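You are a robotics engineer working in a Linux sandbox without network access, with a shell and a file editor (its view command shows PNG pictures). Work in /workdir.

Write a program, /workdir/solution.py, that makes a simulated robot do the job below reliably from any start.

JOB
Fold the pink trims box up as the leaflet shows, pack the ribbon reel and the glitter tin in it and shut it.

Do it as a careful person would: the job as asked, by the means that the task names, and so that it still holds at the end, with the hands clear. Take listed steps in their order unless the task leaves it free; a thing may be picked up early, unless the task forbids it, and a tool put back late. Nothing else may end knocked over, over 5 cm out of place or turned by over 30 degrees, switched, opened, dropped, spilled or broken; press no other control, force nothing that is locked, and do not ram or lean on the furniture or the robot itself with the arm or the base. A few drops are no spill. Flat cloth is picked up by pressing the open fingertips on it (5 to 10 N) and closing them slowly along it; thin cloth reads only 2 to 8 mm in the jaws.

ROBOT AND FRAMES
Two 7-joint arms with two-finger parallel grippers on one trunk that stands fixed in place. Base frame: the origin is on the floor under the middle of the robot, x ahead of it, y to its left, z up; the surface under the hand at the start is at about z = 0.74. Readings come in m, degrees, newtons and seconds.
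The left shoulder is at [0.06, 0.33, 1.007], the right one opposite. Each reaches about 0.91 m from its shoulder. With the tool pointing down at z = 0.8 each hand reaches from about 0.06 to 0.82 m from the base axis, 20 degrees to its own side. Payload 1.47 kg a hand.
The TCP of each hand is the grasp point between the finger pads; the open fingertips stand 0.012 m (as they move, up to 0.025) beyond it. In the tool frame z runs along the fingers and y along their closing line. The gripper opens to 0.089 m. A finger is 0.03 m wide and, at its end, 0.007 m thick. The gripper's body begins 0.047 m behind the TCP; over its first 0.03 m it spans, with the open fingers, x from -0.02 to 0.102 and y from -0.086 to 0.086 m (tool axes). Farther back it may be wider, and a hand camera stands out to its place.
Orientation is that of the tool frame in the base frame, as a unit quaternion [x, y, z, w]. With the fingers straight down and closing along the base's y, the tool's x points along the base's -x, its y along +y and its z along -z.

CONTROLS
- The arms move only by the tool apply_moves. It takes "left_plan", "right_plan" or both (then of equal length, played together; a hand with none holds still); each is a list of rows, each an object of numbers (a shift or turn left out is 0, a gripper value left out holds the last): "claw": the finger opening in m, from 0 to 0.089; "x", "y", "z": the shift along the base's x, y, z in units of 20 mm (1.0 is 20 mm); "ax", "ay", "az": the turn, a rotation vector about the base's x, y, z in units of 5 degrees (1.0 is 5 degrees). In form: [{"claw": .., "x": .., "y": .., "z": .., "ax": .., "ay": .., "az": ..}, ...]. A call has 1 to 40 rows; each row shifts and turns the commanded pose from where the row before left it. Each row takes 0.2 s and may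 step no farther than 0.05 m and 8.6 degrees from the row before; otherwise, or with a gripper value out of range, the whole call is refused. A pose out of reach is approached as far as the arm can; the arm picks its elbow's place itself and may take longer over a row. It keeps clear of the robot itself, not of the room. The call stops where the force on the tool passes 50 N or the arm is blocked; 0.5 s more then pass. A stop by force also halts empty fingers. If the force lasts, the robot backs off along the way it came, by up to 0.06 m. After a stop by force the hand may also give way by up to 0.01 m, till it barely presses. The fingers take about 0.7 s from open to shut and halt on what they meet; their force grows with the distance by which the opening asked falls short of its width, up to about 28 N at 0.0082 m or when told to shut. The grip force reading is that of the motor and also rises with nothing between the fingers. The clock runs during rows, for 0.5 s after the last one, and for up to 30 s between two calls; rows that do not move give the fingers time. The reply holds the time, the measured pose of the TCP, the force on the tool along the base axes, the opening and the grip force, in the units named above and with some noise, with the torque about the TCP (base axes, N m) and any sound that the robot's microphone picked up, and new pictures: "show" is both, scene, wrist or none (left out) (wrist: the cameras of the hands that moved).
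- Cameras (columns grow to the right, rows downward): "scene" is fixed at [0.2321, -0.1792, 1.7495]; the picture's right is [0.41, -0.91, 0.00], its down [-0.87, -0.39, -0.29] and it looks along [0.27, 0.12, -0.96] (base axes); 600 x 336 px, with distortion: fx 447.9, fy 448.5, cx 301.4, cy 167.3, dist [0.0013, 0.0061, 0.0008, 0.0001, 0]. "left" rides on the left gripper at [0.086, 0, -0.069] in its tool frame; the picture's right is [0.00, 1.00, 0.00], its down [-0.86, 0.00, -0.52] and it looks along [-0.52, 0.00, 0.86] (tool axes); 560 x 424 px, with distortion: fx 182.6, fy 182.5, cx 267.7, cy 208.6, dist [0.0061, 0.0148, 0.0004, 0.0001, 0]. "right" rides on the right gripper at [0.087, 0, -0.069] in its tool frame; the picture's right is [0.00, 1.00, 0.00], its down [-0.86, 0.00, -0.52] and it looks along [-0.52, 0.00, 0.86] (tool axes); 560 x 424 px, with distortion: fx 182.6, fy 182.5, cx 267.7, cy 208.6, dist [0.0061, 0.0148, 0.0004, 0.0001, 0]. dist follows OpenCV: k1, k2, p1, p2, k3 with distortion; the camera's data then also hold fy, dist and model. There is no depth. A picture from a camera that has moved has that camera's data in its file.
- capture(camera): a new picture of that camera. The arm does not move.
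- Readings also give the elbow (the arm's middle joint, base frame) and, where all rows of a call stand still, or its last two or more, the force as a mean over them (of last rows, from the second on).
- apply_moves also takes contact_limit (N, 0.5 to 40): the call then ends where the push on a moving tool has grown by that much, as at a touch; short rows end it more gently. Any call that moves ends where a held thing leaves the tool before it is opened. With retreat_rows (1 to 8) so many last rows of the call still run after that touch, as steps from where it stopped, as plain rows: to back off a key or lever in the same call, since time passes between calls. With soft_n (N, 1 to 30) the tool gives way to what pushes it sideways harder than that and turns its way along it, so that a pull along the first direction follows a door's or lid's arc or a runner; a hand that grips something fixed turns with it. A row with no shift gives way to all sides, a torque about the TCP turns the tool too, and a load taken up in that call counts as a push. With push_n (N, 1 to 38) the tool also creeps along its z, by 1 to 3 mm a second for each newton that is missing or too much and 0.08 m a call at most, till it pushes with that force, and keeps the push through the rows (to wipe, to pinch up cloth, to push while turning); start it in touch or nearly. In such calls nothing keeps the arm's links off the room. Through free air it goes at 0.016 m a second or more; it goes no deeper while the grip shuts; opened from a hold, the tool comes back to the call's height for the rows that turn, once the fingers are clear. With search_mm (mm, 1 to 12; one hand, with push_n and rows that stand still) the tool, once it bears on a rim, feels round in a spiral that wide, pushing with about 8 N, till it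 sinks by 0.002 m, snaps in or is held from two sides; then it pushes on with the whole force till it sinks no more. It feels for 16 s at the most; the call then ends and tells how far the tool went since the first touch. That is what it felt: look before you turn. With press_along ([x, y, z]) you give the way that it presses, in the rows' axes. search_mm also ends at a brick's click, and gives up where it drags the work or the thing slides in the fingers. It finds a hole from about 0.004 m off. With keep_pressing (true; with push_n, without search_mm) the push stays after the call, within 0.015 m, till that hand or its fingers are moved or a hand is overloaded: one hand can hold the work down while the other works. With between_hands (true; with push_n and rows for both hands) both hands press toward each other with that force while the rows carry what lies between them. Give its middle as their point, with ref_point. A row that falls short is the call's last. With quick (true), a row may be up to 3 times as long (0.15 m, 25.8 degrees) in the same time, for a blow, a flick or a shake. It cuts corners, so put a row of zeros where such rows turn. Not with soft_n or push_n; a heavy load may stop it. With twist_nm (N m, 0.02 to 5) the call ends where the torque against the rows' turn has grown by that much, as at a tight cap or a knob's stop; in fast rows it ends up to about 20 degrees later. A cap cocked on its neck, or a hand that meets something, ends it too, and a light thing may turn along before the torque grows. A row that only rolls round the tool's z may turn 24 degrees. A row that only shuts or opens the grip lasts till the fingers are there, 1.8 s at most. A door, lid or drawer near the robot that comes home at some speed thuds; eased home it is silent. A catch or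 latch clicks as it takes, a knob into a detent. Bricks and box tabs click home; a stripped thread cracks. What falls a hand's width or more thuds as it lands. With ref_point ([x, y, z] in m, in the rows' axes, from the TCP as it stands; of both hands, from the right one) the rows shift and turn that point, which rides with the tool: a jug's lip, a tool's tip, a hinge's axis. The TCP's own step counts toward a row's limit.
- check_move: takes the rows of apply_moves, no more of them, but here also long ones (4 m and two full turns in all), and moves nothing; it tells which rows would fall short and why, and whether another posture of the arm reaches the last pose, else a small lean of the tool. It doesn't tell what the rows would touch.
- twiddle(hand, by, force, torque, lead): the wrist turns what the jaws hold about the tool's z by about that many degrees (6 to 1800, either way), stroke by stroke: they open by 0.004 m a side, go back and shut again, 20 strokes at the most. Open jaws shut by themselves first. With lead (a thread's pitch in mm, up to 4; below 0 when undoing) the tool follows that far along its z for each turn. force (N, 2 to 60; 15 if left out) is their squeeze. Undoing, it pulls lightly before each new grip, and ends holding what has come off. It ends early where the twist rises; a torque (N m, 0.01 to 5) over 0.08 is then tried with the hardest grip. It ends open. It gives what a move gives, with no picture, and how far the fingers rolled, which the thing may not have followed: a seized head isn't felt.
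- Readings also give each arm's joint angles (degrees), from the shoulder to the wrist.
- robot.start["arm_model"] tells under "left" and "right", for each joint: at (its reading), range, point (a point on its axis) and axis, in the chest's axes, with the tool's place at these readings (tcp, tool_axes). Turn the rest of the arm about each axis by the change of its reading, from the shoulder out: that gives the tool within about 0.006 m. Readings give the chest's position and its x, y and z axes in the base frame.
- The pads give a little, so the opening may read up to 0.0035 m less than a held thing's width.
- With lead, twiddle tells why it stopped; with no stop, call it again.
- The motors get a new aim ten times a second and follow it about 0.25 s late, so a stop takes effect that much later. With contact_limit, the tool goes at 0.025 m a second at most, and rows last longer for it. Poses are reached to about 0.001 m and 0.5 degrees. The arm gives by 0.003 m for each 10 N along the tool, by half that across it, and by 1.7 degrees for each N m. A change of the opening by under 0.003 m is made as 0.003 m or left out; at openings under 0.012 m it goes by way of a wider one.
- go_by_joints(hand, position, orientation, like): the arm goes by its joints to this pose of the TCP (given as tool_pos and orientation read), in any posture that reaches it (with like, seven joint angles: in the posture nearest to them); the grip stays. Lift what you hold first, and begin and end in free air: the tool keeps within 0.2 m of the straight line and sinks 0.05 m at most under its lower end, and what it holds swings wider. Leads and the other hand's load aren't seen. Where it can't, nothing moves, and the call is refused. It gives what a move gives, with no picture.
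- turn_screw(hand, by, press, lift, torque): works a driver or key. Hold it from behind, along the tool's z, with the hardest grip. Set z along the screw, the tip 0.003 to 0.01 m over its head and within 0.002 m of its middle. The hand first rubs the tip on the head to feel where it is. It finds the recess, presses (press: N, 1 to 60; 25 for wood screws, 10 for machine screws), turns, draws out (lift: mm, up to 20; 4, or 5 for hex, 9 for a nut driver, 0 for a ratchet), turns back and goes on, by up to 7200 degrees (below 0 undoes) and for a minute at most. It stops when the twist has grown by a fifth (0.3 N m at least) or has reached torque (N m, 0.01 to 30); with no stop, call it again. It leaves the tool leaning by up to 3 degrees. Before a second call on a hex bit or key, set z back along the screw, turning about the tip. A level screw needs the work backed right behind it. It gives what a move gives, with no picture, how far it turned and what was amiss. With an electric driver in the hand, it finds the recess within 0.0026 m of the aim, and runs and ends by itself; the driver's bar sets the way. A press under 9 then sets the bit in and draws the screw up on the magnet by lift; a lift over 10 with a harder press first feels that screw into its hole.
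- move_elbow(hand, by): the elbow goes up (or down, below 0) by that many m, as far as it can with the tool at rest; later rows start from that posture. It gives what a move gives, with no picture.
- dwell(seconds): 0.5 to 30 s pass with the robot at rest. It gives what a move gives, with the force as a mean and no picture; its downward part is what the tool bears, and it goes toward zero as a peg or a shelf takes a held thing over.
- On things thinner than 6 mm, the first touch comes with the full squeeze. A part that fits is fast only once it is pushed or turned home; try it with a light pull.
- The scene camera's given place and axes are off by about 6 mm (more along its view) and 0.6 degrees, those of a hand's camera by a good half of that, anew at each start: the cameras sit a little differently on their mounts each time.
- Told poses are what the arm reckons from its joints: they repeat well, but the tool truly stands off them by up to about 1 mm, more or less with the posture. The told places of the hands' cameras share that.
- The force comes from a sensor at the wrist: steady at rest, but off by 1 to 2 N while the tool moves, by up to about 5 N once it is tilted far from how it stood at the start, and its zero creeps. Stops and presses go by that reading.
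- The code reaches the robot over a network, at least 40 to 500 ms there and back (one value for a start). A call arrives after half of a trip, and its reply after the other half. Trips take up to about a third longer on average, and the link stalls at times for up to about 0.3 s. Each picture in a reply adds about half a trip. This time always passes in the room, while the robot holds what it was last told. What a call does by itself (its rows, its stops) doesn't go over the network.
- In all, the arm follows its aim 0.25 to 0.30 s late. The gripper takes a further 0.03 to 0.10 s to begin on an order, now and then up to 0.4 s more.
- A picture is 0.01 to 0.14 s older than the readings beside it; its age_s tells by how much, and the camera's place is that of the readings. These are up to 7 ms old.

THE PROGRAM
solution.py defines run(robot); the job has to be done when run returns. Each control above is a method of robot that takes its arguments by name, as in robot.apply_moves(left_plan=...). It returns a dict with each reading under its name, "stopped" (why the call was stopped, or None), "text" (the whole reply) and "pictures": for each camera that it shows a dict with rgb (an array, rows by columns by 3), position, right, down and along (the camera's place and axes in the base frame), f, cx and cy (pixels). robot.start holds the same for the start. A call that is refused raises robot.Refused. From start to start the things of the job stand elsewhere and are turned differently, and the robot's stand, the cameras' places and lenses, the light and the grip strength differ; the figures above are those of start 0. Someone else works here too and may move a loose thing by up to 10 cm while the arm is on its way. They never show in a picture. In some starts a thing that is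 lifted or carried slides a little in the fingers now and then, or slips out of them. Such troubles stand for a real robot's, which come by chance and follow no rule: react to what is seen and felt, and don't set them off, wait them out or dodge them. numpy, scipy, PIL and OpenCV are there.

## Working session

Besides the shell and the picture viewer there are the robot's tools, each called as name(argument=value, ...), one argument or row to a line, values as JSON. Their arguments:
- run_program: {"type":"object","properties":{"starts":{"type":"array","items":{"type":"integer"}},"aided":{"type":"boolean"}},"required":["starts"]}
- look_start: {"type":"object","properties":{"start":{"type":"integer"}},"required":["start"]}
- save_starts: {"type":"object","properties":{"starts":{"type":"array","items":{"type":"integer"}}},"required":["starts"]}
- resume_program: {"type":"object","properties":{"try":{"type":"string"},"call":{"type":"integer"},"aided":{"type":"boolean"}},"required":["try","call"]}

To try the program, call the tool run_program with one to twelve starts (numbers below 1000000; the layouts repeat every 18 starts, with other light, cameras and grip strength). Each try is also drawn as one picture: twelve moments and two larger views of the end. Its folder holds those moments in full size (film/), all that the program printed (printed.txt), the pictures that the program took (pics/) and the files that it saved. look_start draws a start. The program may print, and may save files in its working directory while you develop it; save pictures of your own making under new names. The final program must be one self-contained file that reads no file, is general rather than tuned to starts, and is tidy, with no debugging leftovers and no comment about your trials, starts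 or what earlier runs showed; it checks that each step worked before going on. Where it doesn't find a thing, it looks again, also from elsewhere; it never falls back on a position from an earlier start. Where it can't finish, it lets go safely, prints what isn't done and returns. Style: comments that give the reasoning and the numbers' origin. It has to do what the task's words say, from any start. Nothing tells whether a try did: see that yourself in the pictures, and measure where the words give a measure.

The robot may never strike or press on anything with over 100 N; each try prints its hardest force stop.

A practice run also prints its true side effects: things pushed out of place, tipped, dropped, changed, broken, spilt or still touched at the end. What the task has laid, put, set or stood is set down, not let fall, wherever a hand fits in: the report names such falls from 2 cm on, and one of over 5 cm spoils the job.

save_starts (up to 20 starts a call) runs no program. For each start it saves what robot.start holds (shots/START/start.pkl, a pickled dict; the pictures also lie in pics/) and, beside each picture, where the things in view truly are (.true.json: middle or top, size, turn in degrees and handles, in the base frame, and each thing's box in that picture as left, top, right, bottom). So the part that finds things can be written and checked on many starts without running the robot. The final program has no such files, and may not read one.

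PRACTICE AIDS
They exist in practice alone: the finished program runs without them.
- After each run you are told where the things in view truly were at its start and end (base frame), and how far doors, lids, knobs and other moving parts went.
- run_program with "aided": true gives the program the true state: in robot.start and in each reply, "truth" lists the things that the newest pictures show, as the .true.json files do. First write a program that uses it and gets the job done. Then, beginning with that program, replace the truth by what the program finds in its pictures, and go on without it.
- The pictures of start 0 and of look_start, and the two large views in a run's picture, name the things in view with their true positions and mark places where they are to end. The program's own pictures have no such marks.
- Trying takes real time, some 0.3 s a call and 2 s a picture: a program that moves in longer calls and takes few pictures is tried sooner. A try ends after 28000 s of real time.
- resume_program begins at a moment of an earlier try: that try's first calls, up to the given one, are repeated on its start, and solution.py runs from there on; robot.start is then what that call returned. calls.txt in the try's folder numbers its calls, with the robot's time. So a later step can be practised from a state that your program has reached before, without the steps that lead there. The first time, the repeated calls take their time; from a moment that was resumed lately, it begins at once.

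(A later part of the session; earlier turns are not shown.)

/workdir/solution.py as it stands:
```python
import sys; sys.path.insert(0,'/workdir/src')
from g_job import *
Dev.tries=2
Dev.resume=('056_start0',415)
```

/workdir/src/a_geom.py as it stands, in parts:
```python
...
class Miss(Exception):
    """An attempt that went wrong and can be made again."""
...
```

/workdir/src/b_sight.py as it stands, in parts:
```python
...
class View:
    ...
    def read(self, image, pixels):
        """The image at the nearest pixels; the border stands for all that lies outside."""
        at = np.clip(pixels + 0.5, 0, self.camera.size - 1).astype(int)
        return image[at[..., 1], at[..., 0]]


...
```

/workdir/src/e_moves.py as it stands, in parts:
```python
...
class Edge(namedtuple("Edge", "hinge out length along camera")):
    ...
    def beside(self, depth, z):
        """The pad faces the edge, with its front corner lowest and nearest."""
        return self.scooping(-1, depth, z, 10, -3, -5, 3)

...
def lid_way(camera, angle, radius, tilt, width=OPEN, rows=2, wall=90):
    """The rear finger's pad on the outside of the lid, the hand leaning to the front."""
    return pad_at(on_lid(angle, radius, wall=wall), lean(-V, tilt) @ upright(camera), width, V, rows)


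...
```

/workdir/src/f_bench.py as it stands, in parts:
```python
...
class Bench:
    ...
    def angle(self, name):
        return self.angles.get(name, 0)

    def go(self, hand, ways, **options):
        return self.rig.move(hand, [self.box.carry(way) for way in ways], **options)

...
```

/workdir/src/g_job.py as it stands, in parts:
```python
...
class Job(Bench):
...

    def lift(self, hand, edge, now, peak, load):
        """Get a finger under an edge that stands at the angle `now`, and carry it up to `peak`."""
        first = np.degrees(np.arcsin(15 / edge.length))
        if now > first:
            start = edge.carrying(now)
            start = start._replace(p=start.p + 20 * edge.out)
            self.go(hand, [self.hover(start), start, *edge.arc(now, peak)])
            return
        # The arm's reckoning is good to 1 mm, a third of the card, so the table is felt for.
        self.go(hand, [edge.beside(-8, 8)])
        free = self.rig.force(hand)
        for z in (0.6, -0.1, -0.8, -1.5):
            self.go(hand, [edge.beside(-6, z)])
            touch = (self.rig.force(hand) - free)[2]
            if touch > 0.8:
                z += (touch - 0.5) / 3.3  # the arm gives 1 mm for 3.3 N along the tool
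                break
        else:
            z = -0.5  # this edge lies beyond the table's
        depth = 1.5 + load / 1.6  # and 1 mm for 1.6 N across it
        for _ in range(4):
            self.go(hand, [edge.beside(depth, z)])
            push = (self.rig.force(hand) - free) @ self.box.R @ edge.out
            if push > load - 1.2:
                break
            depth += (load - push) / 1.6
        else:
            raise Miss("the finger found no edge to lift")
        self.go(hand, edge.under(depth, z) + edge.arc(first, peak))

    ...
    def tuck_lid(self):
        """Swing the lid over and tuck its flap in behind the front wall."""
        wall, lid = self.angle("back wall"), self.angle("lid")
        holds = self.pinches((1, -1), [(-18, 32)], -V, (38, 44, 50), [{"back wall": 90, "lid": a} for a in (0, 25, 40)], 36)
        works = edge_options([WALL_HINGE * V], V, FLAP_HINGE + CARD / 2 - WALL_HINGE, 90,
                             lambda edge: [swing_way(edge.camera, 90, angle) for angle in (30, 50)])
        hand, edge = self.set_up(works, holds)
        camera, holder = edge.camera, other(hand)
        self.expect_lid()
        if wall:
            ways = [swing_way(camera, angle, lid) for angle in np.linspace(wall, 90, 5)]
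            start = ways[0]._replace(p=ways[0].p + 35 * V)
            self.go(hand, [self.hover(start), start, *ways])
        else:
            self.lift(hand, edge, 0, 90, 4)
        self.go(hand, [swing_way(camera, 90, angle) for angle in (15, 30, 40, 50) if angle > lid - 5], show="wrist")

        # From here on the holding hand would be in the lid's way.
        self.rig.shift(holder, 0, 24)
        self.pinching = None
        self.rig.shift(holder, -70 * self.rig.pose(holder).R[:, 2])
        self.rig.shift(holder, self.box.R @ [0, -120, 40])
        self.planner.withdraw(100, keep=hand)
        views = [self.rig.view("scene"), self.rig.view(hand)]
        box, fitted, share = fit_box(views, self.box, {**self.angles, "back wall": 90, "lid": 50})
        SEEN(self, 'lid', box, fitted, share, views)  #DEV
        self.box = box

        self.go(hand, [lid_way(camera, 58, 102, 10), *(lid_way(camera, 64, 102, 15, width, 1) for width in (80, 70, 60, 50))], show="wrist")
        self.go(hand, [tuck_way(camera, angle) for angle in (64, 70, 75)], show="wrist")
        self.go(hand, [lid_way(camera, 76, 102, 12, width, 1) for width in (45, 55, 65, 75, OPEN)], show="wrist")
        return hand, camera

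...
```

```bash
cd /workdir; grep -n "def " ops.py | cut -c1-200; cut -c1-200 runs/052_start*/printed.txt | head -40
```

```text
3:def lean(d,a): return rot(np.cross(Z,d),a)
4:def up(cam): return frame(-Z,cam)
5:def pad(x,p,R,w,d,t=None,k=0):
9:def loc(x,c='scene',flat=True):
12:def force(x,h): return x.B.inv().apply(x.r[h+'_wrist_force'])
13:def holder(x,h,p,R,n=24,j=True,w=0.0,bias=(0,0,0),zs=3):
25:def rise(x,h,dz=90,w=None):
27:def scoop(x,h,e,n,t,cam,F=7,after=[],step=False,lift=9,roll=15):
30:    def T(d,z,a,roll,yaw,k): return pad(x,e+n*d+t*k+Z*z,rot(Z,yaw*sg)*lean(n,a)*lean(t,roll)*up(cam),w,n,t,k)
42:def arc(x,hinge,n,cam,L,angs,a=40,give=3,s1=9):
49:def side(x,h,sg,peak=130,v=35,step=False):
54:def ang(x,name,c):
56:def corner(x,h,n,t,k):
#315  r tip[  0.  -80.9  31.4] e[ 0.1 -0.1 -0.3] F[0.  0.1 1.1] w89 BW=90 FW=90 IW=98 LFE=90 LLW=88 LS=90 lid=92 LF=88 RLW=100 RS=90 WT=81
#316  r tip[ -0.1 -80.9  30.9] e[-0.  -0.3  1.2] F[0.6 0.4 3.7] w89 BW=90 FW=90 IW=98 LFE=90 LLW=88 LS=90 lid=92 LF=88 RLW=100 RS=90 WT=81
#317  r tip[  0.  -80.8  30.8] e[ 0.1 -0.5  5. ] F[ 3.2  1.9 10.6] w89 BW=90 FW=90 IW=98 LFE=90 LLW=88 LS=90 lid=92 LF=88 RLW=100 RS=90 WT=81
#318  r tip[ -0.1 -80.9  30.3] e[-0.  -1.   8.3] F[ 4.6  2.4 17.7] w89 BW=90 FW=90 IW=98 LFE=90 LLW=88 LS=90 lid=92 LF=88 RLW=100 RS=90 WT=81
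#319  r tip[  0.1 -80.7  33.6] e[0.2 0.1 0.1] F[ 0.3 -0.8  0.6] w89 BW=89 FW=90 IW=98 LFE=90 LLW=88 LS=90 lid=92 LF=88 RLW=100 RS=90 WT=81
2 [-0.7, 0.8, 0.9]
8 [-0.5, 0.8, 0.8]
20 [-0.5, 0.9, 0.9]
30 [-0.3, 0.9, 0.6]
#320  r tip[  0.2 -80.7  37.2] e[ 0.2  0.2 -0.3] F[-0.2 -1.   0.2] w89 BW=88 FW=90 IW=98 LFE=90 LLW=88 LS=90 lid=92 LF=88 RLW=100 RS=90 WT=81
[0.3, 0.6, 0.2]
#321  r tip[  0.3 -80.7  40.7] e[ 0.3 -0.1 -0.4] F[-0.  -0.8 -0.2] w88 BW=88 FW=90 IW=98 LFE=90 LLW=88 LS=90 lid=91 LF=89 RLW=100 RS=90 WT=81
[0.0, 0.8, -0.1]
#322  r tip[  0.  -80.6  45.7] e[ 0.1 -0.2  0.6] F[-0.  -1.   0.1] w88 BW=87 FW=90 IW=98 LFE=90 LLW=88 LS=89 lid=90 LF=90 RLW=100 RS=89 WT=81
[-0.2, 0.8, -0.2]
#323  r tip[  0.3 -80.   48.8] e[ 0.3 -0.  -0.1] F[ 0.3 -0.8 -0.4] w88 BW=87 FW=90 IW=98 LFE=90 LLW=88 LS=89 lid=90 LF=90 RLW=100 RS=89 WT=81
[-0.2, 0.7, -0.3]
#324  r tip[  0.2 -80.1  53.2] e[ 0.2 -0.5  0.3] F[ 0.1 -1.2 -0.2] w88 BW=87 FW=90 IW=98 LFE=90 LLW=88 LS=89 lid=90 LF=90 RLW=100 RS=89 WT=81
[-0.2, 1.1, -0.3]
#325  r tip[ -0.4 -78.7  56.5] e[-0.4  0.1 -0.2] F[-0.  -1.1 -0.3] w88 BW=87 FW=90 IW=98 LFE=90 LLW=88 LS=89 lid=90 LF=90 RLW=100 RS=89 WT=81
[0.1, 1.1, -0.6]
#326  r tip[  0.8 -78.6 137.3] e[0.8 0.2 0.6] F[-0.2 -0.9  0.1] w88 BW=87 FW=90 IW=98 LFE=90 LLW=88 LS=89 lid=90 LF=90 RLW=100 RS=89 WT=81
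[0.0, 0.6, -0.2]
#327 look 446.4 -76.2 -178.1 d[ 0.7 -1.3] 0.3 BW=87 FW=90 IW=98 LBE=89 LFE=90 LLW=88 LS=89 lid=90 LF=90 RBE=89 RLW=100 RS=89 WT=81
```

```bash
cd /workdir; grep -ln "lid" runs/04[7-9]*/solution.py runs/05[01]*/solution.py; for f in runs/047*/solution.py runs/049*/solution.py; do echo == $f; cut -c1-220 $f | head -40; done; grep -n "def lift" -A32 old/src_v2/e_ops.py | cut -c1-200 | head -60
```

```text
runs/047_start0/solution.py
runs/049_start0/solution.py
runs/051_start0/solution.py
== runs/047_start0/solution.py
import sys,os,json; sys.path.insert(0,'/workdir/src')
from e_ops import *
def run(robot):
    j=Job(robot,258,out=('left','right'),angles={'left front ear':90,'right front ear':90,'front wall':90,'wall top':81})
    for q in json.load(open('/workdir/shots/0/pics/000_scene.true.json'))['things']:
        if q['name'] in('ribbon reel','glitter tin'): Dev.truth[q['name']]=q
    j.pack('ribbon reel',36); j.pack('glitter tin',-36)
    j.lid1()
== runs/049_start0/solution.py
import sys,os,json; sys.path.insert(0,'/workdir/src')
from e_ops import *
def run(robot):
    j=Job(robot,203,out=('right','left'),angles={'left front ear':90,'right front ear':90})
    for q in json.load(open('/workdir/shots/0/pics/000_scene.true.json'))['things']:
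        if q['name'] in('ribbon reel','glitter tin'): Dev.truth[q['name']]=q
    if not j.lidpanel('left lid wing'): return
    if not j.lidpanel('right lid wing'): return
    if not j.lidpanel('lid flap',load=7): return
    j.pack('ribbon reel',36); j.pack('glitter tin',-36)
    j.lid1()
```

```bash
cd /workdir; cut -c1-190 runs/049_start0/printed.txt | sed 's/LBE=[0-9]* //; s/RBE=[0-9]* //; s/FW=90 IW=9[0-9] //; s/LFE=90 //; s/ WT=8[0-9]//' | tail -32; echo; cut -c1-190 runs/051_start0/printed.txt | sed 's/LBE=[0-9]* //; s/RBE=[0-9]* //; s/FW=90 IW=9[0-9] //; s/LFE=90 //; s/ WT=8[0-9]//' | head -24; sed -n 1,40p runs/051_start0/solution.py | cut -c1-200
```

```text
#255 scoop r tip[ -0.7 242.6  44.9] e[-0.6  2.3 -0. ] F[0.8 4.2 0.6] w89 IW=98 LLW=87 LS=89 LF=50 RFE=90 RLW=100 RS=89
#256 fold r tip[ -0.4 197.   50.7] e[-0.4  1.3  0.8] F[0.2 3.  0.7] w89 IW=98 LLW=87 LS=89 LF=124 RFE=90 RLW=100 RS=89
#258  r tip[  0.2 225.2  15.7] e[0.2 2.5 9.1] F[0.4 0.9 2. ] w0 :: stopped in row 6 (right hand): the held thing left the tool; the commanded pose is now the measured one
#259  r tip[ -0.7 223.2   7.8] e[-0.6  0.4  4.2] F[ 3.6  0.1 10. ] w0 IW=98 LLW=87 LS=89 LF=172 RFE=90 RLW=100 RS=89
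#261 look 451.2 -92.4 -178.3 d[ 0.6 -0.8] 0.3 IW=98 LLW=87 LS=89 LF=99 RFE=90 RLW=100 RS=89
pack left 35.0 1
#267 grip l tip[   1.  -238.3    9.1] e[-0.2 -0.7  0.1] F[-0.4  0.5 -0.3] w52
#268 carry l tip[36.5  2.2 12.5] e[0.4 0.1 0.1] F[-0.5  0.1 -0.3] w52
#269 set l tip[36.2  1.8  6. ] e[-0.  -0.3  2.6] F[-0.5  0.2  0.1] w52 :: stopped in row 1 (left hand): TOUCH
#271 up l tip[ 36.9   2.2 103.3] e[0.8 0.1 0.3] F[-0.1  0.2 -0.3] w64 LLW=87 LS=89 RFE=90 RLW=100 RS=89
pack left 35.0 1
#275 grip l tip[ -66.4 -177.6    8.8] e[-0.4  0.  -0.3] F[-0.3  0.4 -0.6] w48
#276 carry l tip[-36.2   2.5  13.1] e[-0.2  0.4  0.6] F[-0.3  0.5 -0.1] w48
#277 set l tip[-35.6   1.8   5.8] e[ 0.3 -0.2  2.3] F[-0.3  0.2  0.1] w48 :: stopped in row 1 (left hand): TOUCH
#279 up l tip[-36.3   2.2 103.5] e[-0.2  0.2  0.7] F[-0.2  0.3 -0.2] w60 LLW=87 LS=89 RFE=90 RS=89
plan right var 3 sw -35 0 score 25 stand [ 91.5 -17.6  31.5] z[  0.  69. -72.] x[  0. -72. -69.]
#283 look 449.7 -90.2 -178.8 d[ 1.5 -2.3] -0.5 LS=89 RFE=90 RLW=100 RS=89
#285 pinch l tip[ 91.3 -18.1  32.8] e[-0.3 -0.3  0.9] F[-1.   0.8  2.7] w3
#288 look 449.1 -89.5 -178.9 d[ 0.5 -0.7] -0.1 LLW=87 LF=99 RFE=90 RLW=100 RS=90
#290 load r tip[ -4.9 215.5   9.8] e[-1.3  2.4  1.1] F[-0.5  5.4  2.5] w89
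#291 scoop r tip[ -0.3 203.1  76. ] e[-0.3  0.7 -0.4] F[-0.1  2.7  0.2] w89 BW=12 LLW=87 lid=10 LF=99 RLW=100 RS=90
#292  r tip[  0.3 144.4 148. ] e[ 0.2  0.  -0.4] F[ 0.6  1.1 -0.1] w89 BW=40 LLW=87 lid=13 LF=99 RLW=100 RS=90
#293  r tip[  0.2  89.6 180.4] e[ 0.2 -0.6 -0. ] F[ 0.7  0.6 -0.1] w89 BW=62 LLW=87 lid=12 LF=99 RLW=100 RS=90
#294  r tip[  0.1  31.4 190.6] e[-0.  -0.4 -0.6] F[0.8 0.7 0. ] w89 BW=83 LLW=87 lid=10 LF=99 RLW=100 RS=90
#295  r tip[ -0.6  -1.5 171.8] e[-0.7  0.7 -0.3] F[0.4 1.7 0.1] w89 BW=90 LLW=87 LS=89 lid=14 LF=99 RLW=100 RS=90
#296  r tip[ -1.3 -29.9 154.7] e[-1.4  1.3 -0. ] F[-0.8  1.2  0.6] w89 BW=90 LLW=87 LS=89 lid=28 LF=99 RLW=100 RS=90
#297  r tip[ -0.1 -48.2 138.8] e[-0.  -0.6 -0.2] F[0.1 0.4 0.6] w89 BW=90 LLW=87 LS=89 lid=39 LF=99 RLW=100 RS=90
#298  r tip[ -0.2 -62.2 125. ] e[-0.2  0.2  0.4] F[0.3 0.1 1. ] w89 BW=90 LLW=87 LS=89 lid=49 LF=99 RLW=100 RS=90
#301 look 448.7 -87.2 -178.8 d[ 0.4 -2.4] 0.1 BW=90 LLW=87 LS=89 lid=48 LF=99 RLW=100 RS=90
#302  r tip[ -0.9 -74.6 108.8] e[-0.9  0.   1. ] F[-1.2  1.3  2.7] w89 BW=90 LLW=87 LS=89 lid=58 LF=99 RLW=100 RS=90
#303  r tip[ -0.9 -82.1  94.9] e[-0.9 -0.1  1.9] F[-2.1  1.7  3.8] w89 LLW=87 LS=89 lid=65 LF=99 RLW=100 RS=90
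#304  r tip[ -1.3 -85.3  86.3] e[-1.2  2.2  9.1] F[-0.3 -0.1  2. ] w89 LLW=87 LS=89 lid=70 LF=97 RLW=100 RS=90 :: stopped in row 1 (right hand): TOUCH

#259  r tip[  0.  231.9  15.8] e[ 0.   4.4 -3.6] F[1.  1.4 1.8] w0 IW=98 LLW=87 LS=89 LF=158 RFE=90 RLW=100 RS=89 :: stopped in row 1 (right hand): the held thing left th
#261 look 451.8 -94.3 -178.4 d[-0.5  2. ] 0.1 IW=98 LLW=87 LS=89 LF=84 RFE=90 RLW=100 RS=89
pack left 35.0 1
#267 grip l tip[   2.2 -239.8    9.3] e[ 0.1 -0.3  0.4] F[-0.7  0.2 -0.1] w52
#268 carry l tip[35.8  2.5 13.2] e[-0.2  0.5  0.9] F[-0.7  0.2 -0.1] w52
#269 set l tip[36.   2.1  6.3] e[0.  0.1 3. ] F[-0.5  0.2  0.2] w52 :: stopped in row 1 (left hand): TOUCH
#271 up l tip[ 35.9   1.4 103.6] e[-0.1 -0.6  0.7] F[-0.2  0.  -0.3] w64 LLW=87 LS=89 RFE=90 RLW=100 RS=89
pack left 35.0 1
#275 grip l tip[ -65.  -179.8    8.6] e[ 0.2 -0.1 -0.5] F[-0.3  0.3 -0.2] w48
#276 carry l tip[-36.1   2.3  13.1] e[-0.1  0.3  0.6] F[-0.6  0.6 -0.3] w48
#277 set l tip[-36.3   2.    5.7] e[-0.3  0.   2.2] F[ 0.1 -0.1  0.1] w48 :: stopped in row 1 (left hand): TOUCH
#279 up l tip[-35.1   1.  101.7] e[ 1.  -0.8 -1. ] F[-0.2 -0.2 -1.3] w60 LLW=87 LS=89 RFE=90 RS=89
plan right var 3 sw -35 0 score 25 stand [ 91.5 -17.6  31.5] z[  0.  69. -72.] x[  0. -72. -69.]
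#283 look 449.7 -90.2 -178.8 d[ 2.  -4.2] -0.4 LS=89 RFE=90 RLW=100 RS=89
#285 pinch l tip[ 91.  -18.1  32.7] e[-0.3 -0.3  0.8] F[-0.2  0.5  1.5] w3
#288 look 449.7 -90.1 -178.8 d[-0.  -0.1] -0.1 LLW=87 LF=84 RFE=90 RLW=100 RS=90
#290 load r tip[ -4.7 216.    9.2] e[-0.9  2.7  0.5] F[0.5 4.1 3.4] w89
#291 scoop r tip[  0.3 203.2  76.7] e[0.1 0.7 0.1] F[-0.3  2.8  0.4] w89 BW=12 LLW=87 lid=11 LF=84 RLW=100 RS=90
#292  r tip[  0.1 144.1 147.9] e[ 0.2 -0.3 -0.5] F[ 0.4  1.1 -0.1] w89 BW=39 LLW=87 lid=15 LF=83 RLW=100 RS=90
#293  r tip[  0.1  90.2 180.2] e[ 0.   0.2 -0.2] F[ 0.3  0.9 -0.4] w89 BW=61 LLW=87 lid=13 LF=83 RLW=100 RS=90
#294  r tip[ -0.2  31.9 190.9] e[-0.3  0.3 -0.5] F[0.7 1.  0.5] w89 BW=82 LLW=87 lid=12 LF=83 RLW=100 RS=90
#295  r tip[ -0.1  -2.5 171.9] e[-0.1 -0.3 -0.2] F[-0.1  0.6  0. ] w89 BW=90 LLW=87 LS=89 lid=14 LF=83 RLW=100 RS=90
#296  r tip[ -0.2 -30.3 154.6] e[-0.2  0.7 -0.1] F[-0.1  0.9  0.4] w89 BW=90 LLW=87 LS=89 lid=28 LF=83 RLW=100 RS=90
#297  r tip[ -0.6 -47.1 139.3] e[-0.7  0.4  0.1] F[-0.6  0.7  0.4] w89 BW=90 LLW=87 LS=89 lid=38 LF=83 RLW=100 RS=90
import sys,os,json; sys.path.insert(0,'/workdir/src')
from e_ops import *
def run(robot):
    j=Job(robot,257,out=('left','right'),angles={'left front ear':90,'right front ear':90,'front wall':90,'wall top':81})
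    for q in json.load(open('/workdir/shots/0/pics/000_scene.true.json'))['things']:
        if q['name'] in('ribbon reel','glitter tin'): Dev.truth[q['name']]=q
    h='right'; R=j.box.R.T@j.rig.pose(h).R; c=U*np.sign(R[0,0]); hinge=FLAP_HINGE*V
    j.go(h,[shut_at(hinge,V,c,44.2,a,10,0,2) for a in (135,150)]); j.go(h,[shut_at(hinge,V,c,44.2,152,10,0,20)],show='wrist')
    j.go(h,[shut_at(hinge,V,c,44.2,a,10,0,2) for a in (130,110,100,90,80)]+[raised(shut_at(hinge,V,c,44.2,70,10,0),60)]); j.look()
    j.pack('ribbon reel',36); j.pack('glitter tin',-36)
    h,c=j.lid1(); j.lid2(h,c)
    robot.dwell(seconds=2)
    j.rig.shift(h,10*Z,rows=3,show='wrist'); j.rig.shift(h,20*Z,rows=3,show='wrist'); j.rig.shift(h,80*Z,rows=3,show='wrist')
```

```bash
cd /workdir; python - <<'EOF'
p='src/g_job.py'; s=open(p).read()
s=s.replace('''    def lift(self, hand, edge, now, peak, load):
        """Get a finger under an edge that stands at the angle `now`, and carry it up to `peak`."""''','''    def lift(self, hand, edge, now, peak, load, overhang=0):
        """Get a finger under an edge that stands at the angle `now`, and carry it up to `peak`.
        Raised card may lean out over the edge by `overhang`."""''')
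s=s.replace('''        # The arm's reckoning is good to 1 mm, a third of the card, so the table is felt for.
        self.go(hand, [edge.beside(-8, 8)])
''','''        self.go(hand, [edge.beside(-8 - overhang, 55)])
        if self.go(hand, [edge.beside(-8 - overhang, 8), edge.beside(-8, 8)], contact_limit=6):
            raise Miss("the finger met something on its way down")
        # The arm's reckoning is good to 1 mm, a third of the card, so the table is felt for.
''')
s=s.replace("self.lift(hand, edge, 0, 90, 4)","self.lift(hand, edge, 0, 90, 4, overhang=6 + 45 * cos(self.angle(\"lid flap\")))")
s=s.replace("(38, 44, 50), [{","(44, 49), [{")
s=s.replace("for angle in (15, 30, 40, 50) if angle > lid - 5]","for angle in (15, 30, 38, 46) if angle > lid - 5]")
s=s.replace('"back wall": 90, "lid": 50})','"back wall": 90, "lid": 46})')
s=s.replace("for angle in (30, 50)])","for angle in (30, 46)])")
s=s.replace("[lid_way(camera, 58, 102, 10), *(","[lid_way(camera, 52, 110, 10), lid_way(camera, 58, 102, 10), *(")
open(p,'w').write(s)
EOF
cat > solution.py <<'EOF'
import sys; sys.path.insert(0,'/workdir/src')
from g_job import *
Dev.tries=3
EOF
cat > tmp/sum.py <<'EOF'
import sys,glob,re
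for r in sys.argv[1:]:
  for d in sorted(glob.glob('/workdir/runs/%s*'%r),key=lambda d:int(d.split('start')[-1])):
    L=open(d+'/dev.txt').read().splitlines(); print('==',d.split('/')[-1],L[-1][:60])
    last=None
    for l in L:
        if '=====' in l:
            m=re.search(r'===== (.*) (\d) real',l)
            if m: last=m[1]
            if m and m[2]!='0': print('   ',l[:70])
        elif 'MISS' in l or 'seek' in l: print('   ',last,':',l[:150])
        elif 'survey' in l or 'glance' in l or ' lid ' in l[:10]:
            m=re.search(r'share ([\d.]+)/\d+ err\[\s*(\S+)\s+(\S+)\s*\] (\S+)',l)
            if m and (float(m[1])<0.72 or max(abs(float(m[2])),abs(float(m[3])))>(3 if 'survey' in l else 5)): print('   ',last,':',l[:110])
        elif 'found' in l and ('reel' in l or 'tin' in l):
            m=re.search(r'\] ([-\d.]+) err \[\s*(\S+)\s+(\S+)\s*\]',l)
            if m:
                e=max(abs(float(m[2])),abs(float(m[3]))); s=float(m[1])
                if (e<25 and (s<0.62 or e>4.5)) or (e>=25 and s>0.25): print('   ',l[:110])
    S=[l for l in L if 'survey' in l]
    if S: print('    last',S[-1][:230])
EOF
```

```text
(no output)
```

run_program(
  starts=[1,3,5,8,9,12],
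  aided=true,
)

```text
start 1: the program ran to its end; ended at 717 s after 316 calls; force stops 2, the hardest at 53 N; side effects: none; picture: runs/058_start1/film.png
truly, at the start (base frame, m): pink trims box middle [0.593, -0.159, 0.741], turned 144.0 degrees; ribbon reel middle [0.617, 0.14, 0.755], turned 53.0 degrees; pink trims box inside top [0.592, -0.16, 0.743], turned 144.0 degrees; glitter tin middle [0.545, 0.194, 0.754], turned 53.0 degrees; pink trims box right lid wing middle [0.393, -0.253, 0.741], turned to 0.0 degrees (shut 90.0, open 0.0); pink trims box right back ear middle [0.441, -0.169, 0.741], turned to 0.0 degrees (shut 90.0, open 0.0); pink trims box lid middle [0.481, -0.314, 0.741], turned to -0.0 degrees (shut 90.0, open 0.0); pink trims box back wall middle [0.536, -0.238, 0.741], turned to -0.0 degrees (shut 90.0, open 0.0); ribbon board middle [0.581, 0.167, 0.743], turned 53.0 degrees; pink trims box right side middle [0.498, -0.089, 0.741], turned to -0.0 degrees (shut 90.0, open 0.0); pink trims box lid flap middle [0.429, -0.385, 0.741], turned to 0.0 degrees (shut 90.0, open 0.0); pink trims box left lid wing middle [0.566, -0.379, 0.741], turned to 0.0 degrees (shut 90.0, open 0.0); pink trims box right front ear middle [0.555, -0.011, 0.741], turned to -0.0 degrees (shut 90.0, open 0.0); pink trims box left back ear middle [0.632, -0.307, 0.741], turned to 0.0 degrees (shut 90.0, open 0.0); pink trims box front wall middle [0.651, -0.079, 0.741], turned to -0.0 degrees (shut 90.0, open 0.0); pink trims box left side middle [0.689, -0.228, 0.741], turned to -0.0 degrees (shut 90.0, open 0.0)
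truly, at the end (base frame, m): pink trims box middle [0.602, -0.141, 0.741], turned 178.0 degrees; ribbon reel middle [0.617, 0.14, 0.755], turned 53.0 degrees; pink trims box inside top [0.602, -0.142, 0.743], turned 178.0 degrees; glitter tin middle [0.545, 0.194, 0.754], turned 53.0 degrees; ribbon board middle [0.581, 0.167, 0.743], turned 53.0 degrees; pink trims box right lid wing middle [0.487, -0.33, 0.742], turned to 1.0 degrees (shut 90.0, open 0.0); pink trims box lid flap middle [0.59, -0.42, 0.742], turned to 0.0 degrees (shut 90.0, open 0.0)
truly, parts that move: pink trims box right lid wing turns from 90 (shut) to 0 (open) degrees: 0 at the start, 0 to 1 on the way, 1 at the end; pink trims box right back ear turns from 90 (shut) to 0 (open) degrees: 0 at the start, 0 to 151.7 on the way, 87.1 at the end; pink trims box lid turns from 90 (shut) to 0 (open) degrees: -0 at the start, -0.1 to 0.1 on the way, -0 at the end; pink trims box back wall turns from 90 (shut) to 0 (open) degrees: -0 at the start, -0.7 to 1.3 on the way, 0 at the end; pink trims box right side turns from 90 (shut) to 0 (open) degrees: -0 at the start, -0 to 127.6 on the way, 76 at the end; pink trims box lid flap turns from 90 (shut) to 0 (open) degrees: 0 at the start, 0 to 0 on the way, 0 at the end; pink trims box left lid wing turns from 90 (shut) to 0 (open) degrees: 0 at the start, 0 to 1.2 on the way, 1.2 at the end; pink trims box right front ear turns from 90 (shut) to 0 (open) degrees: -0 at the start, -0 to 143.1 on the way, 86.1 at the end
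While trying to roll the inner wall over: the left hand was stopped: stopped in row 28 (left hand): the force on the tool passed its limit at 50 N (the readings are from after the stop); the commanded pose is now the measured one.
While trying to roll the inner wall over: the inner wall did not come home.
While trying to roll the inner wall over: the left hand was stopped: stopped in row 28 (left hand): the force on the tool passed its limit at 53 N (the readings are from after the stop); the commanded pose is now the measured one.
Stopped: dev stop. Not done: roll the inner wall over; press the tabs into their slots; fold up the right lid wing; fold up the left lid wing; fold up the lid flap; pack the ribbon reel; pack the glitter tin; shut the lid.

start 3: the program ran to its end; ended at 642 s after 305 calls; force stops 3, the hardest at 58 N; side effects: none; picture: runs/058_start3/film.png
truly, at the start (base frame, m): pink trims box middle [0.529, -0.085, 0.741], turned -147.0 degrees; ribbon reel middle [0.619, 0.218, 0.755], turned 68.0 degrees; pink trims box inside top [0.53, -0.086, 0.743], turned -147.0 degrees; glitter tin middle [0.535, 0.252, 0.754], turned 68.0 degrees; pink trims box right side middle [0.429, -0.149, 0.741], turned to -0.0 degrees (shut 90.0, open 0.0); pink trims box right back ear middle [0.482, -0.231, 0.741], turned to 0.0 degrees (shut 90.0, open 0.0); pink trims box right front ear middle [0.377, -0.066, 0.741], turned to -0.0 degrees (shut 90.0, open 0.0); pink trims box back wall middle [0.582, -0.168, 0.741], turned to -0.0 degrees (shut 90.0, open 0.0); pink trims box front wall middle [0.476, -0.002, 0.741], turned to -0.0 degrees (shut 90.0, open 0.0); pink trims box wall top middle [0.46, 0.023, 0.741], turned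 to -0.0 degrees (shut 90.0, open 0.0); pink trims box right lid wing middle [0.544, -0.306, 0.741], turned to 0.0 degrees (shut 90.0, open 0.0); pink trims box inner wall middle [0.444, 0.048, 0.741], turned to -0.0 degrees (shut 90.0, open 0.0); pink trims box lid middle [0.632, -0.246, 0.741], turned to 0.0 degrees (shut 90.0, open 0.0); pink trims box left side middle [0.628, -0.021, 0.741], turned to -0.0 degrees (shut 90.0, open 0.0); pink trims box left back ear middle [0.681, -0.103, 0.741], turned to 0.0 degrees (shut 90.0, open 0.0); ribbon board middle [0.577, 0.235, 0.743], turned 68.0 degrees
truly, at the end (base frame, m): pink trims box middle [0.534, 0.033, 0.742], turned -180.0 degrees; ribbon reel middle [0.619, 0.218, 0.755], turned 68.0 degrees; pink trims box inside top [0.534, 0.031, 0.743], turned -180.0 degrees; glitter tin middle [0.535, 0.252, 0.754], turned 68.0 degrees; pink trims box right front ear middle [0.465, 0.106, 0.774], turned to 79.4 degrees (shut 90.0, open 0.0); pink trims box inner wall middle [0.534, 0.12, 0.81], turned to 42.7 degrees (shut 90.0, open 0.0); ribbon board middle [0.577, 0.235, 0.743], turned 68.0 degrees; pink trims box front wall middle [0.534, 0.121, 0.763], turned to 52.0 degrees (shut 90.0, open 0.0); pink trims box right side middle [0.437, 0.032, 0.768], turned to 77.4 degrees (shut 90.0, open 0.0); pink trims box left front ear middle [0.602, 0.103, 0.773], turned to 86.9 degrees (shut 90.0, open 0.0)
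truly, parts that move: pink trims box right side turns from 90 (shut) to 0 (open) degrees: -0 at the start, -0 to 130 on the way, 77.4 at the end; pink trims box right back ear turns from 90 (shut) to 0 (open) degrees: 0 at the start, 0 to 142.1 on the way, 81.1 at the end; pink trims box right front ear turns from 90 (shut) to 0 (open) degrees: -0 at the start, -0 to 139 on the way, 79.4 at the end; pink trims box back wall turns from 90 (shut) to 0 (open) degrees: -0 at the start, -1.1 to 2.3 on the way, 0 at the end; pink trims box front wall turns from 90 (shut) to 0 (open) degrees: -0 at the start, -0 to 91.2 on the way, 52 at the end; pink trims box wall top turns from 90 (shut) to 0 (open) degrees: -0 at the start, -0 to 96.3 on the way, 36.4 at the end; pink trims box right lid wing turns from 90 (shut) to 0 (open) degrees: 0 at the start, 0 to 0.2 on the way, 0.2 at the end; pink trims box inner wall turns from 90 (shut) to 0 (open) degrees: -0 at the start, -0 to 77 on the way, 42.7 at the end
While trying to roll the inner wall over: the left hand was stopped: stopped in row 27 (left hand): the force on the tool passed its limit at 56 N (the readings are from after the stop); the commanded pose is now the measured one.
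While trying to roll the inner wall over: the left hand was stopped: stopped in row 27 (left hand): the force on the tool passed its limit at 58 N (the readings are from after the stop); the commanded pose is now the measured one.
While trying to roll the inner wall over: the left hand was stopped: stopped in row 27 (left hand): the force on the tool passed its limit at 58 N (the readings are from after the stop); the commanded pose is now the measured one.
Stopped: dev stop. Not done: roll the inner wall over; press the tabs into their slots; fold up the right lid wing; fold up the left lid wing; fold up the lid flap; pack the ribbon reel; pack the glitter tin; shut the lid.

start 5: the program ran to its end; ended at 1052 s after 454 calls; force stops 0; side effects: none; picture: runs/058_start5/film.png
truly, at the start (base frame, m): pink trims box middle [0.46, -0.197, 0.741], turned -34.0 degrees; ribbon reel middle [0.433, 0.257, 0.755], turned -150.0 degrees; pink trims box inside top [0.461, -0.196, 0.743], turned -34.0 degrees; glitter tin middle [0.478, 0.179, 0.754], turned -150.0 degrees; pink trims box right side middle [0.558, -0.263, 0.741], turned to -0.0 degrees (shut 90.0, open 0.0); pink trims box right back ear middle [0.613, -0.182, 0.741], turned to 0.0 degrees (shut 90.0, open 0.0); pink trims box back wall middle [0.515, -0.116, 0.741], turned to -0.0 degrees (shut 90.0, open 0.0); pink trims box right front ear middle [0.503, -0.344, 0.741], turned to -0.0 degrees (shut 90.0, open 0.0); pink trims box front wall middle [0.405, -0.278, 0.741], turned to -0.0 degrees (shut 90.0, open 0.0); pink trims box right lid wing middle [0.658, -0.096, 0.741], turned to 0.0 degrees (shut 90.0, open 0.0); pink trims box lid middle [0.567, -0.039,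 0.741], turned to 0.0 degrees (shut 90.0, open 0.0); ribbon board middle [0.456, 0.218, 0.743], turned -150.0 degrees; pink trims box wall top middle [0.388, -0.303, 0.741], turned to -0.0 degrees (shut 90.0, open 0.0); pink trims box left side middle [0.362, -0.131, 0.741], turned to -0.0 degrees (shut 90.0, open 0.0); pink trims box left back ear middle [0.417, -0.05, 0.741], turned to 0.0 degrees (shut 90.0, open 0.0); pink trims box inner wall middle [0.372, -0.328, 0.741], turned to 0.0 degrees (shut 90.0, open 0.0)
truly, at the end (base frame, m): pink trims box middle [0.458, -0.11, 0.741], turned -39.0 degrees; ribbon reel middle [0.488, -0.131, 0.752], turned -151.0 degrees; pink trims box inside top [0.459, -0.109, 0.743], turned -39.0 degrees; glitter tin middle [0.478, 0.179, 0.754], turned -150.0 degrees; ribbon board middle [0.456, 0.218, 0.743], turned -150.0 degrees; pink trims box left lid wing middle [0.514, 0.094, 0.761], turned to 98.8 degrees (shut 90.0, open 0.0)
truly, parts that move: pink trims box right side turns from 90 (shut) to 0 (open) degrees: -0 at the start, -0 to 131.5 on the way, 88.7 at the end; pink trims box right back ear turns from 90 (shut) to 0 (open) degrees: 0 at the start, 0 to 150.4 on the way, 86.2 at the end; pink trims box back wall turns from 90 (shut) to 0 (open) degrees: -0 at the start, -0.5 to 0.1 on the way, 0 at the end; pink trims box right front ear turns from 90 (shut) to 0 (open) degrees: -0 at the start, -0 to 138.2 on the way, 89.6 at the end; pink trims box front wall turns from 90 (shut) to 0 (open) degrees: -0 at the start, -0 to 90 on the way, 89.5 at the end; pink trims box right lid wing turns from 90 (shut) to 0 (open) degrees: 0 at the start, 0 to 172 on the way, 99.1 at the end; pink trims box lid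 turns from 90 (shut) to 0 (open) degrees: 0 at the start, -0.1 to 0.1 on the way, -0 at the end; pink trims box wall top turns from 90 (shut) to 0 (open) degrees: -0 at the start, -0 to 96.1 on the way, 81 at the end
Stopped: dev stop. Not done: pack the ribbon reel; pack the glitter tin; shut the lid.

start 8: the program ran to its end; ended at 732 s after 308 calls; force stops 3, the hardest at 57 N; side effects: none; picture: runs/058_start8/film.png
truly, at the start (base frame, m): pink trims box middle [0.345, -0.152, 0.741], turned 174.0 degrees; ribbon reel middle [0.325, 0.138, 0.755], turned 4.0 degrees; pink trims box inside top [0.345, -0.153, 0.743], turned 174.0 degrees; glitter tin middle [0.319, 0.228, 0.754], turned 4.0 degrees; ribbon board middle [0.322, 0.183, 0.743], turned 4.0 degrees; pink trims box front wall middle [0.356, -0.054, 0.741], turned to -0.0 degrees (shut 90.0, open 0.0); pink trims box wall top middle [0.359, -0.024, 0.741], turned to -0.0 degrees (shut 90.0, open 0.0); pink trims box left front ear middle [0.473, -0.068, 0.741], turned to -0.0 degrees (shut 90.0, open 0.0); pink trims box left side middle [0.463, -0.165, 0.741], turned to -0.0 degrees (shut 90.0, open 0.0); pink trims box inner wall middle [0.362, 0.005, 0.741], turned to -0.0 degrees (shut 90.0, open 0.0); pink trims box back wall middle [0.334, -0.249, 0.741], turned to -0.0 degrees (shut 90.0, open 0.0); pink trims box right front ear middle [0.238, -0.042, 0.741], turned to -0.0 degrees (shut 90.0, open 0.0); pink trims box right side middle [0.228, -0.139, 0.741], turned to -0.0 degrees (shut 90.0, open 0.0); pink trims box left back ear middle [0.452, -0.261, 0.741], turned to 0.0 degrees (shut 90.0, open 0.0); pink trims box right back ear middle [0.217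, -0.236, 0.741], turned to 0.0 degrees (shut 90.0, open 0.0); pink trims box lid middle [0.324, -0.342, 0.741], turned to 0.0 degrees (shut 90.0, open 0.0)
truly, at the end (base frame, m): pink trims box middle [0.45, 0.025, 0.741], turned 140.0 degrees; ribbon reel middle [0.325, 0.138, 0.755], turned 4.0 degrees; pink trims box inside top [0.449, 0.023, 0.743], turned 140.0 degrees; glitter tin middle [0.319, 0.228, 0.754], turned 4.0 degrees; ribbon board middle [0.322, 0.183, 0.743], turned 4.0 degrees; pink trims box right front ear middle [0.443, 0.125, 0.774], turned to 81.5 degrees (shut 90.0, open 0.0); pink trims box right side middle [0.375, 0.087, 0.767], turned to 76.7 degrees (shut 90.0, open 0.0); pink trims box inner wall middle [0.505, 0.091, 0.81], turned to 38.7 degrees (shut 90.0, open 0.0); pink trims box front wall middle [0.506, 0.092, 0.763], turned to 51.9 degrees (shut 90.0, open 0.0); pink trims box right back ear middle [0.352, 0.015, 0.774], turned to 86.6 degrees (shut 90.0, open 0.0); pink trims box lid flap middle [0.272, -0.191, 0.742], turned to 0.1 degrees (shut 90.0, open 0.0)
truly, parts that move: pink trims box front wall turns from 90 (shut) to 0 (open) degrees: -0 at the start, -0 to 91.2 on the way, 51.9 at the end; pink trims box wall top turns from 90 (shut) to 0 (open) degrees: -0 at the start, -0 to 97.4 on the way, 40.6 at the end; pink trims box left front ear turns from 90 (shut) to 0 (open) degrees: -0 at the start, -0 to 136.3 on the way, 83.6 at the end; pink trims box left side turns from 90 (shut) to 0 (open) degrees: -0 at the start, -0 to 131 on the way, 78.1 at the end; pink trims box inner wall turns from 90 (shut) to 0 (open) degrees: -0 at the start, -0 to 68.1 on the way, 38.7 at the end; pink trims box back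 wall turns from 90 (shut) to 0 (open) degrees: -0 at the start, -0.5 to 0.7 on the way, 0 at the end; pink trims box right front ear turns from 90 (shut) to 0 (open) degrees: -0 at the start, -0 to 141.3 on the way, 81.5 at the end; pink trims box right side turns from 90 (shut) to 0 (open) degrees: -0 at the start, -0 to 128.8 on the way, 76.7 at the end
While trying to fold up the left side: the left arm found no way: it found no way there; nothing moved.
While trying to roll the inner wall over: the left hand was stopped: stopped in row 25 (left hand): the force on the tool passed its limit at 54 N (the readings are from after the stop); the commanded pose is now the measured one.
While trying to roll the inner wall over: the left hand was stopped: stopped in row 25 (left hand): the force on the tool passed its limit at 57 N (the readings are from after the stop); the commanded pose is now the measured one.
While trying to roll the inner wall over: the left hand was stopped: stopped in row 25 (left hand): the force on the tool passed its limit at 53 N (the readings are from after the stop); the commanded pose is now the measured one.
Stopped: dev stop. Not done: roll the inner wall over; press the tabs into their slots; fold up the right lid wing; fold up the left lid wing; fold up the lid flap; pack the ribbon reel; pack the glitter tin; shut the lid.

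start 9: the program ran to its end; ended at 691 s after 329 calls; force stops 0; side effects: none; picture: runs/058_start9/film.png
truly, at the start (base frame, m): pink trims box middle [0.664, -0.196, 0.741], turned 168.0 degrees; ribbon reel middle [0.541, 0.086, 0.755], turned 130.0 degrees; pink trims box inside top [0.663, -0.198, 0.743], turned 168.0 degrees; glitter tin middle [0.472, 0.028, 0.754], turned 130.0 degrees; pink trims box right back ear middle [0.528, -0.267, 0.741], turned to 0.0 degrees (shut 90.0, open 0.0); pink trims box right lid wing middle [0.518, -0.364, 0.741], turned to 0.0 degrees (shut 90.0, open 0.0); pink trims box right side middle [0.548, -0.171, 0.741], turned to -0.0 degrees (shut 90.0, open 0.0); pink trims box back wall middle [0.643, -0.292, 0.741], turned to -0.0 degrees (shut 90.0, open 0.0); pink trims box lid middle [0.624, -0.383, 0.741], turned to 0.0 degrees (shut 90.0, open 0.0); ribbon board middle [0.507, 0.057, 0.743], turned 130.0 degrees; pink trims box lid flap middle [0.605, -0.47, 0.741], turned to 0.0 degrees (shut 90.0, open 0.0); pink trims box right front ear middle [0.569, -0.076, 0.741], turned to -0.0 degrees (shut 90.0, open 0.0); pink trims box left lid wing middle [0.727, -0.409, 0.741], turned to 0.0 degrees (shut 90.0, open 0.0); pink trims box left back ear middle [0.759, -0.316, 0.741], turned to 0.0 degrees (shut 90.0, open 0.0); pink trims box front wall middle [0.685, -0.1, 0.741], turned to -0.0 degrees (shut 90.0, open 0.0); pink trims box left side middle [0.779, -0.221, 0.741], turned to -0.0 degrees (shut 90.0, open 0.0)
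truly, at the end (base frame, m): pink trims box middle [0.515, -0.236, 0.742], turned -180.0 degrees; ribbon reel middle [0.541, 0.086, 0.755], turned 130.0 degrees; pink trims box inside top [0.515, -0.238, 0.743], turned -180.0 degrees; glitter tin middle [0.472, 0.028, 0.754], turned 130.0 degrees; pink trims box right lid wing middle [0.408, -0.431, 0.742], turned to 1.2 degrees (shut 90.0, open 0.0); pink trims box lid flap middle [0.515, -0.516, 0.742], turned to 0.0 degrees (shut 90.0, open 0.0); pink trims box right back ear middle [0.445, -0.306, 0.775], turned to 87.6 degrees (shut 90.0, open 0.0); pink trims box lid middle [0.515, -0.428, 0.741], turned to 0.0 degrees (shut 90.0, open 0.0); pink trims box right side middle [0.416, -0.236, 0.767], turned to 75.5 degrees (shut 90.0, open 0.0); pink trims box back wall middle [0.515, -0.335, 0.742], turned to -0.0 degrees (shut 90.0, open 0.0); ribbon board middle [0.507, 0.057, 0.743], turned 130.0 degrees
truly, parts that move: pink trims box right back ear turns from 90 (shut) to 0 (open) degrees: 0 at the start, 0 to 153.5 on the way, 87.6 at the end; pink trims box right lid wing turns from 90 (shut) to 0 (open) degrees: 0 at the start, 0 to 1.4 on the way, 1.2 at the end; pink trims box right side turns from 90 (shut) to 0 (open) degrees: -0 at the start, -0 to 127 on the way, 75.5 at the end; pink trims box back wall turns from 90 (shut) to 0 (open) degrees: -0 at the start, -0.8 to 2.7 on the way, -0 at the end; pink trims box lid turns from 90 (shut) to 0 (open) degrees: 0 at the start, -0.1 to 0.2 on the way, 0 at the end; pink trims box lid flap turns from 90 (shut) to 0 (open) degrees: 0 at the start, 0 to 0 on the way, 0 at the end; pink trims box right front ear turns from 90 (shut) to 0 (open) degrees: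 -0 at the start, -0 to 137.1 on the way, 78.9 at the end; pink trims box left lid wing turns from 90 (shut) to 0 (open) degrees: 0 at the start, 0 to 1.4 on the way, 1.3 at the end
While trying to roll the inner wall over: the left hand was stopped: stopped in row 6 (left hand): the arm was blocked; the commanded pose is now the measured one.
While trying to roll the inner wall over: the inner wall did not come home.
While trying to roll the inner wall over: the inner wall did not come home.
Stopped: dev stop. Not done: roll the inner wall over; press the tabs into their slots; fold up the right lid wing; fold up the left lid wing; fold up the lid flap; pack the ribbon reel; pack the glitter tin; shut the lid.

start 12: the program ran to its end; ended at 801 s after 328 calls; force stops 2, the hardest at 56 N; side effects: none; picture: runs/058_start12/film.png
truly, at the start (base frame, m): pink trims box middle [0.426, -0.142, 0.741], turned 175.0 degrees; ribbon reel middle [0.437, 0.113, 0.755], turned -11.0 degrees; pink trims box inside top [0.426, -0.144, 0.743], turned 175.0 degrees; glitter tin middle [0.454, 0.202, 0.754], turned -11.0 degrees; pink trims box back wall middle [0.418, -0.24, 0.741], turned to -0.0 degrees (shut 90.0, open 0.0); pink trims box left side middle [0.544, -0.152, 0.741], turned to -0.0 degrees (shut 90.0, open 0.0); pink trims box front wall middle [0.434, -0.044, 0.741], turned to -0.0 degrees (shut 90.0, open 0.0); pink trims box right side middle [0.308, -0.133, 0.741], turned to -0.0 degrees (shut 90.0, open 0.0); pink trims box wall top middle [0.437, -0.015, 0.741], turned to -0.0 degrees (shut 90.0, open 0.0); pink trims box left back ear middle [0.536, -0.249, 0.741], turned to 0.0 degrees (shut 90.0, open 0.0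); pink trims box left front ear middle [0.552, -0.055, 0.741], turned to -0.0 degrees (shut 90.0, open 0.0); pink trims box right back ear middle [0.3, -0.23, 0.741], turned to 0.0 degrees (shut 90.0, open 0.0); pink trims box inner wall middle [0.439, 0.015, 0.741], turned to 0.0 degrees (shut 90.0, open 0.0); pink trims box right front ear middle [0.317, -0.035, 0.741], turned to -0.0 degrees (shut 90.0, open 0.0); ribbon board middle [0.445, 0.158, 0.743], turned -11.0 degrees; trims box leaflet middle [0.712, -0.208, 0.873], turned -104.0 degrees
truly, at the end (base frame, m): pink trims box middle [0.434, -0.146, 0.742], turned 176.0 degrees; ribbon reel middle [0.437, 0.113, 0.755], turned -11.0 degrees; pink trims box inside top [0.434, -0.147, 0.743], turned 176.0 degrees; glitter tin middle [0.454, 0.202, 0.754], turned -11.0 degrees; pink trims box lid flap middle [0.416, -0.425, 0.742], turned to 0.0 degrees (shut 90.0, open 0.0); ribbon board middle [0.445, 0.158, 0.743], turned -11.0 degrees; pink trims box right lid wing middle [0.315, -0.333, 0.742], turned to 0.3 degrees (shut 90.0, open 0.0); pink trims box lid middle [0.421, -0.337, 0.742], turned to 0.0 degrees (shut 90.0, open 0.0); pink trims box right back ear middle [0.361, -0.212, 0.774], turned to 85.4 degrees (shut 90.0, open 0.0); pink trims box left lid wing middle [0.528, -0.347, 0.742], turned to 1.4 degrees (shut 90.0, open 0.0); pink trims box back wall middle [0.428, -0.244, 0.742], turned to -0.1 degrees (shut 90.0, open 0.0)
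truly, parts that move: pink trims box back wall turns from 90 (shut) to 0 (open) degrees: -0 at the start, -0.5 to 2.7 on the way, -0.1 at the end; pink trims box left side turns from 90 (shut) to 0 (open) degrees: -0 at the start, -0 to 129.3 on the way, 77.1 at the end; pink trims box front wall turns from 90 (shut) to 0 (open) degrees: -0 at the start, -0 to 91.4 on the way, 52.2 at the end; pink trims box right side turns from 90 (shut) to 0 (open) degrees: -0 at the start, -0 to 130.1 on the way, 77.3 at the end; pink trims box wall top turns from 90 (shut) to 0 (open) degrees: -0 at the start, -0 to 96.3 on the way, 45.5 at the end; pink trims box left back ear turns from 90 (shut) to 0 (open) degrees: 0 at the start, 0 to 153.8 on the way, 89.1 at the end; pink trims box left front ear turns from 90 (shut) to 0 (open) degrees: -0 at the start, -0 to 137.2 on the way, 87.8 at the end; pink trims box right back ear turns from 90 (shut) to 0 (open) degrees: 0 at the start, 0 to 148.9 on the way, 85.4 at the end
While trying to roll the inner wall over: the left hand was stopped: stopped in row 27 (left hand): the force on the tool passed its limit at 56 N (the readings are from after the stop); the commanded pose is now the measured one.
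While trying to roll the inner wall over: the left hand was stopped: stopped in row 27 (left hand): the force on the tool passed its limit at 55 N (the readings are from after the stop); the commanded pose is now the measured one.
While trying to roll the inner wall over: the inner wall did not come home.
Stopped: dev stop. Not done: roll the inner wall over; press the tabs into their slots; fold up the right lid wing; fold up the left lid wing; fold up the lid flap; pack the ribbon reel; pack the glitter tin; shut the lid.
```

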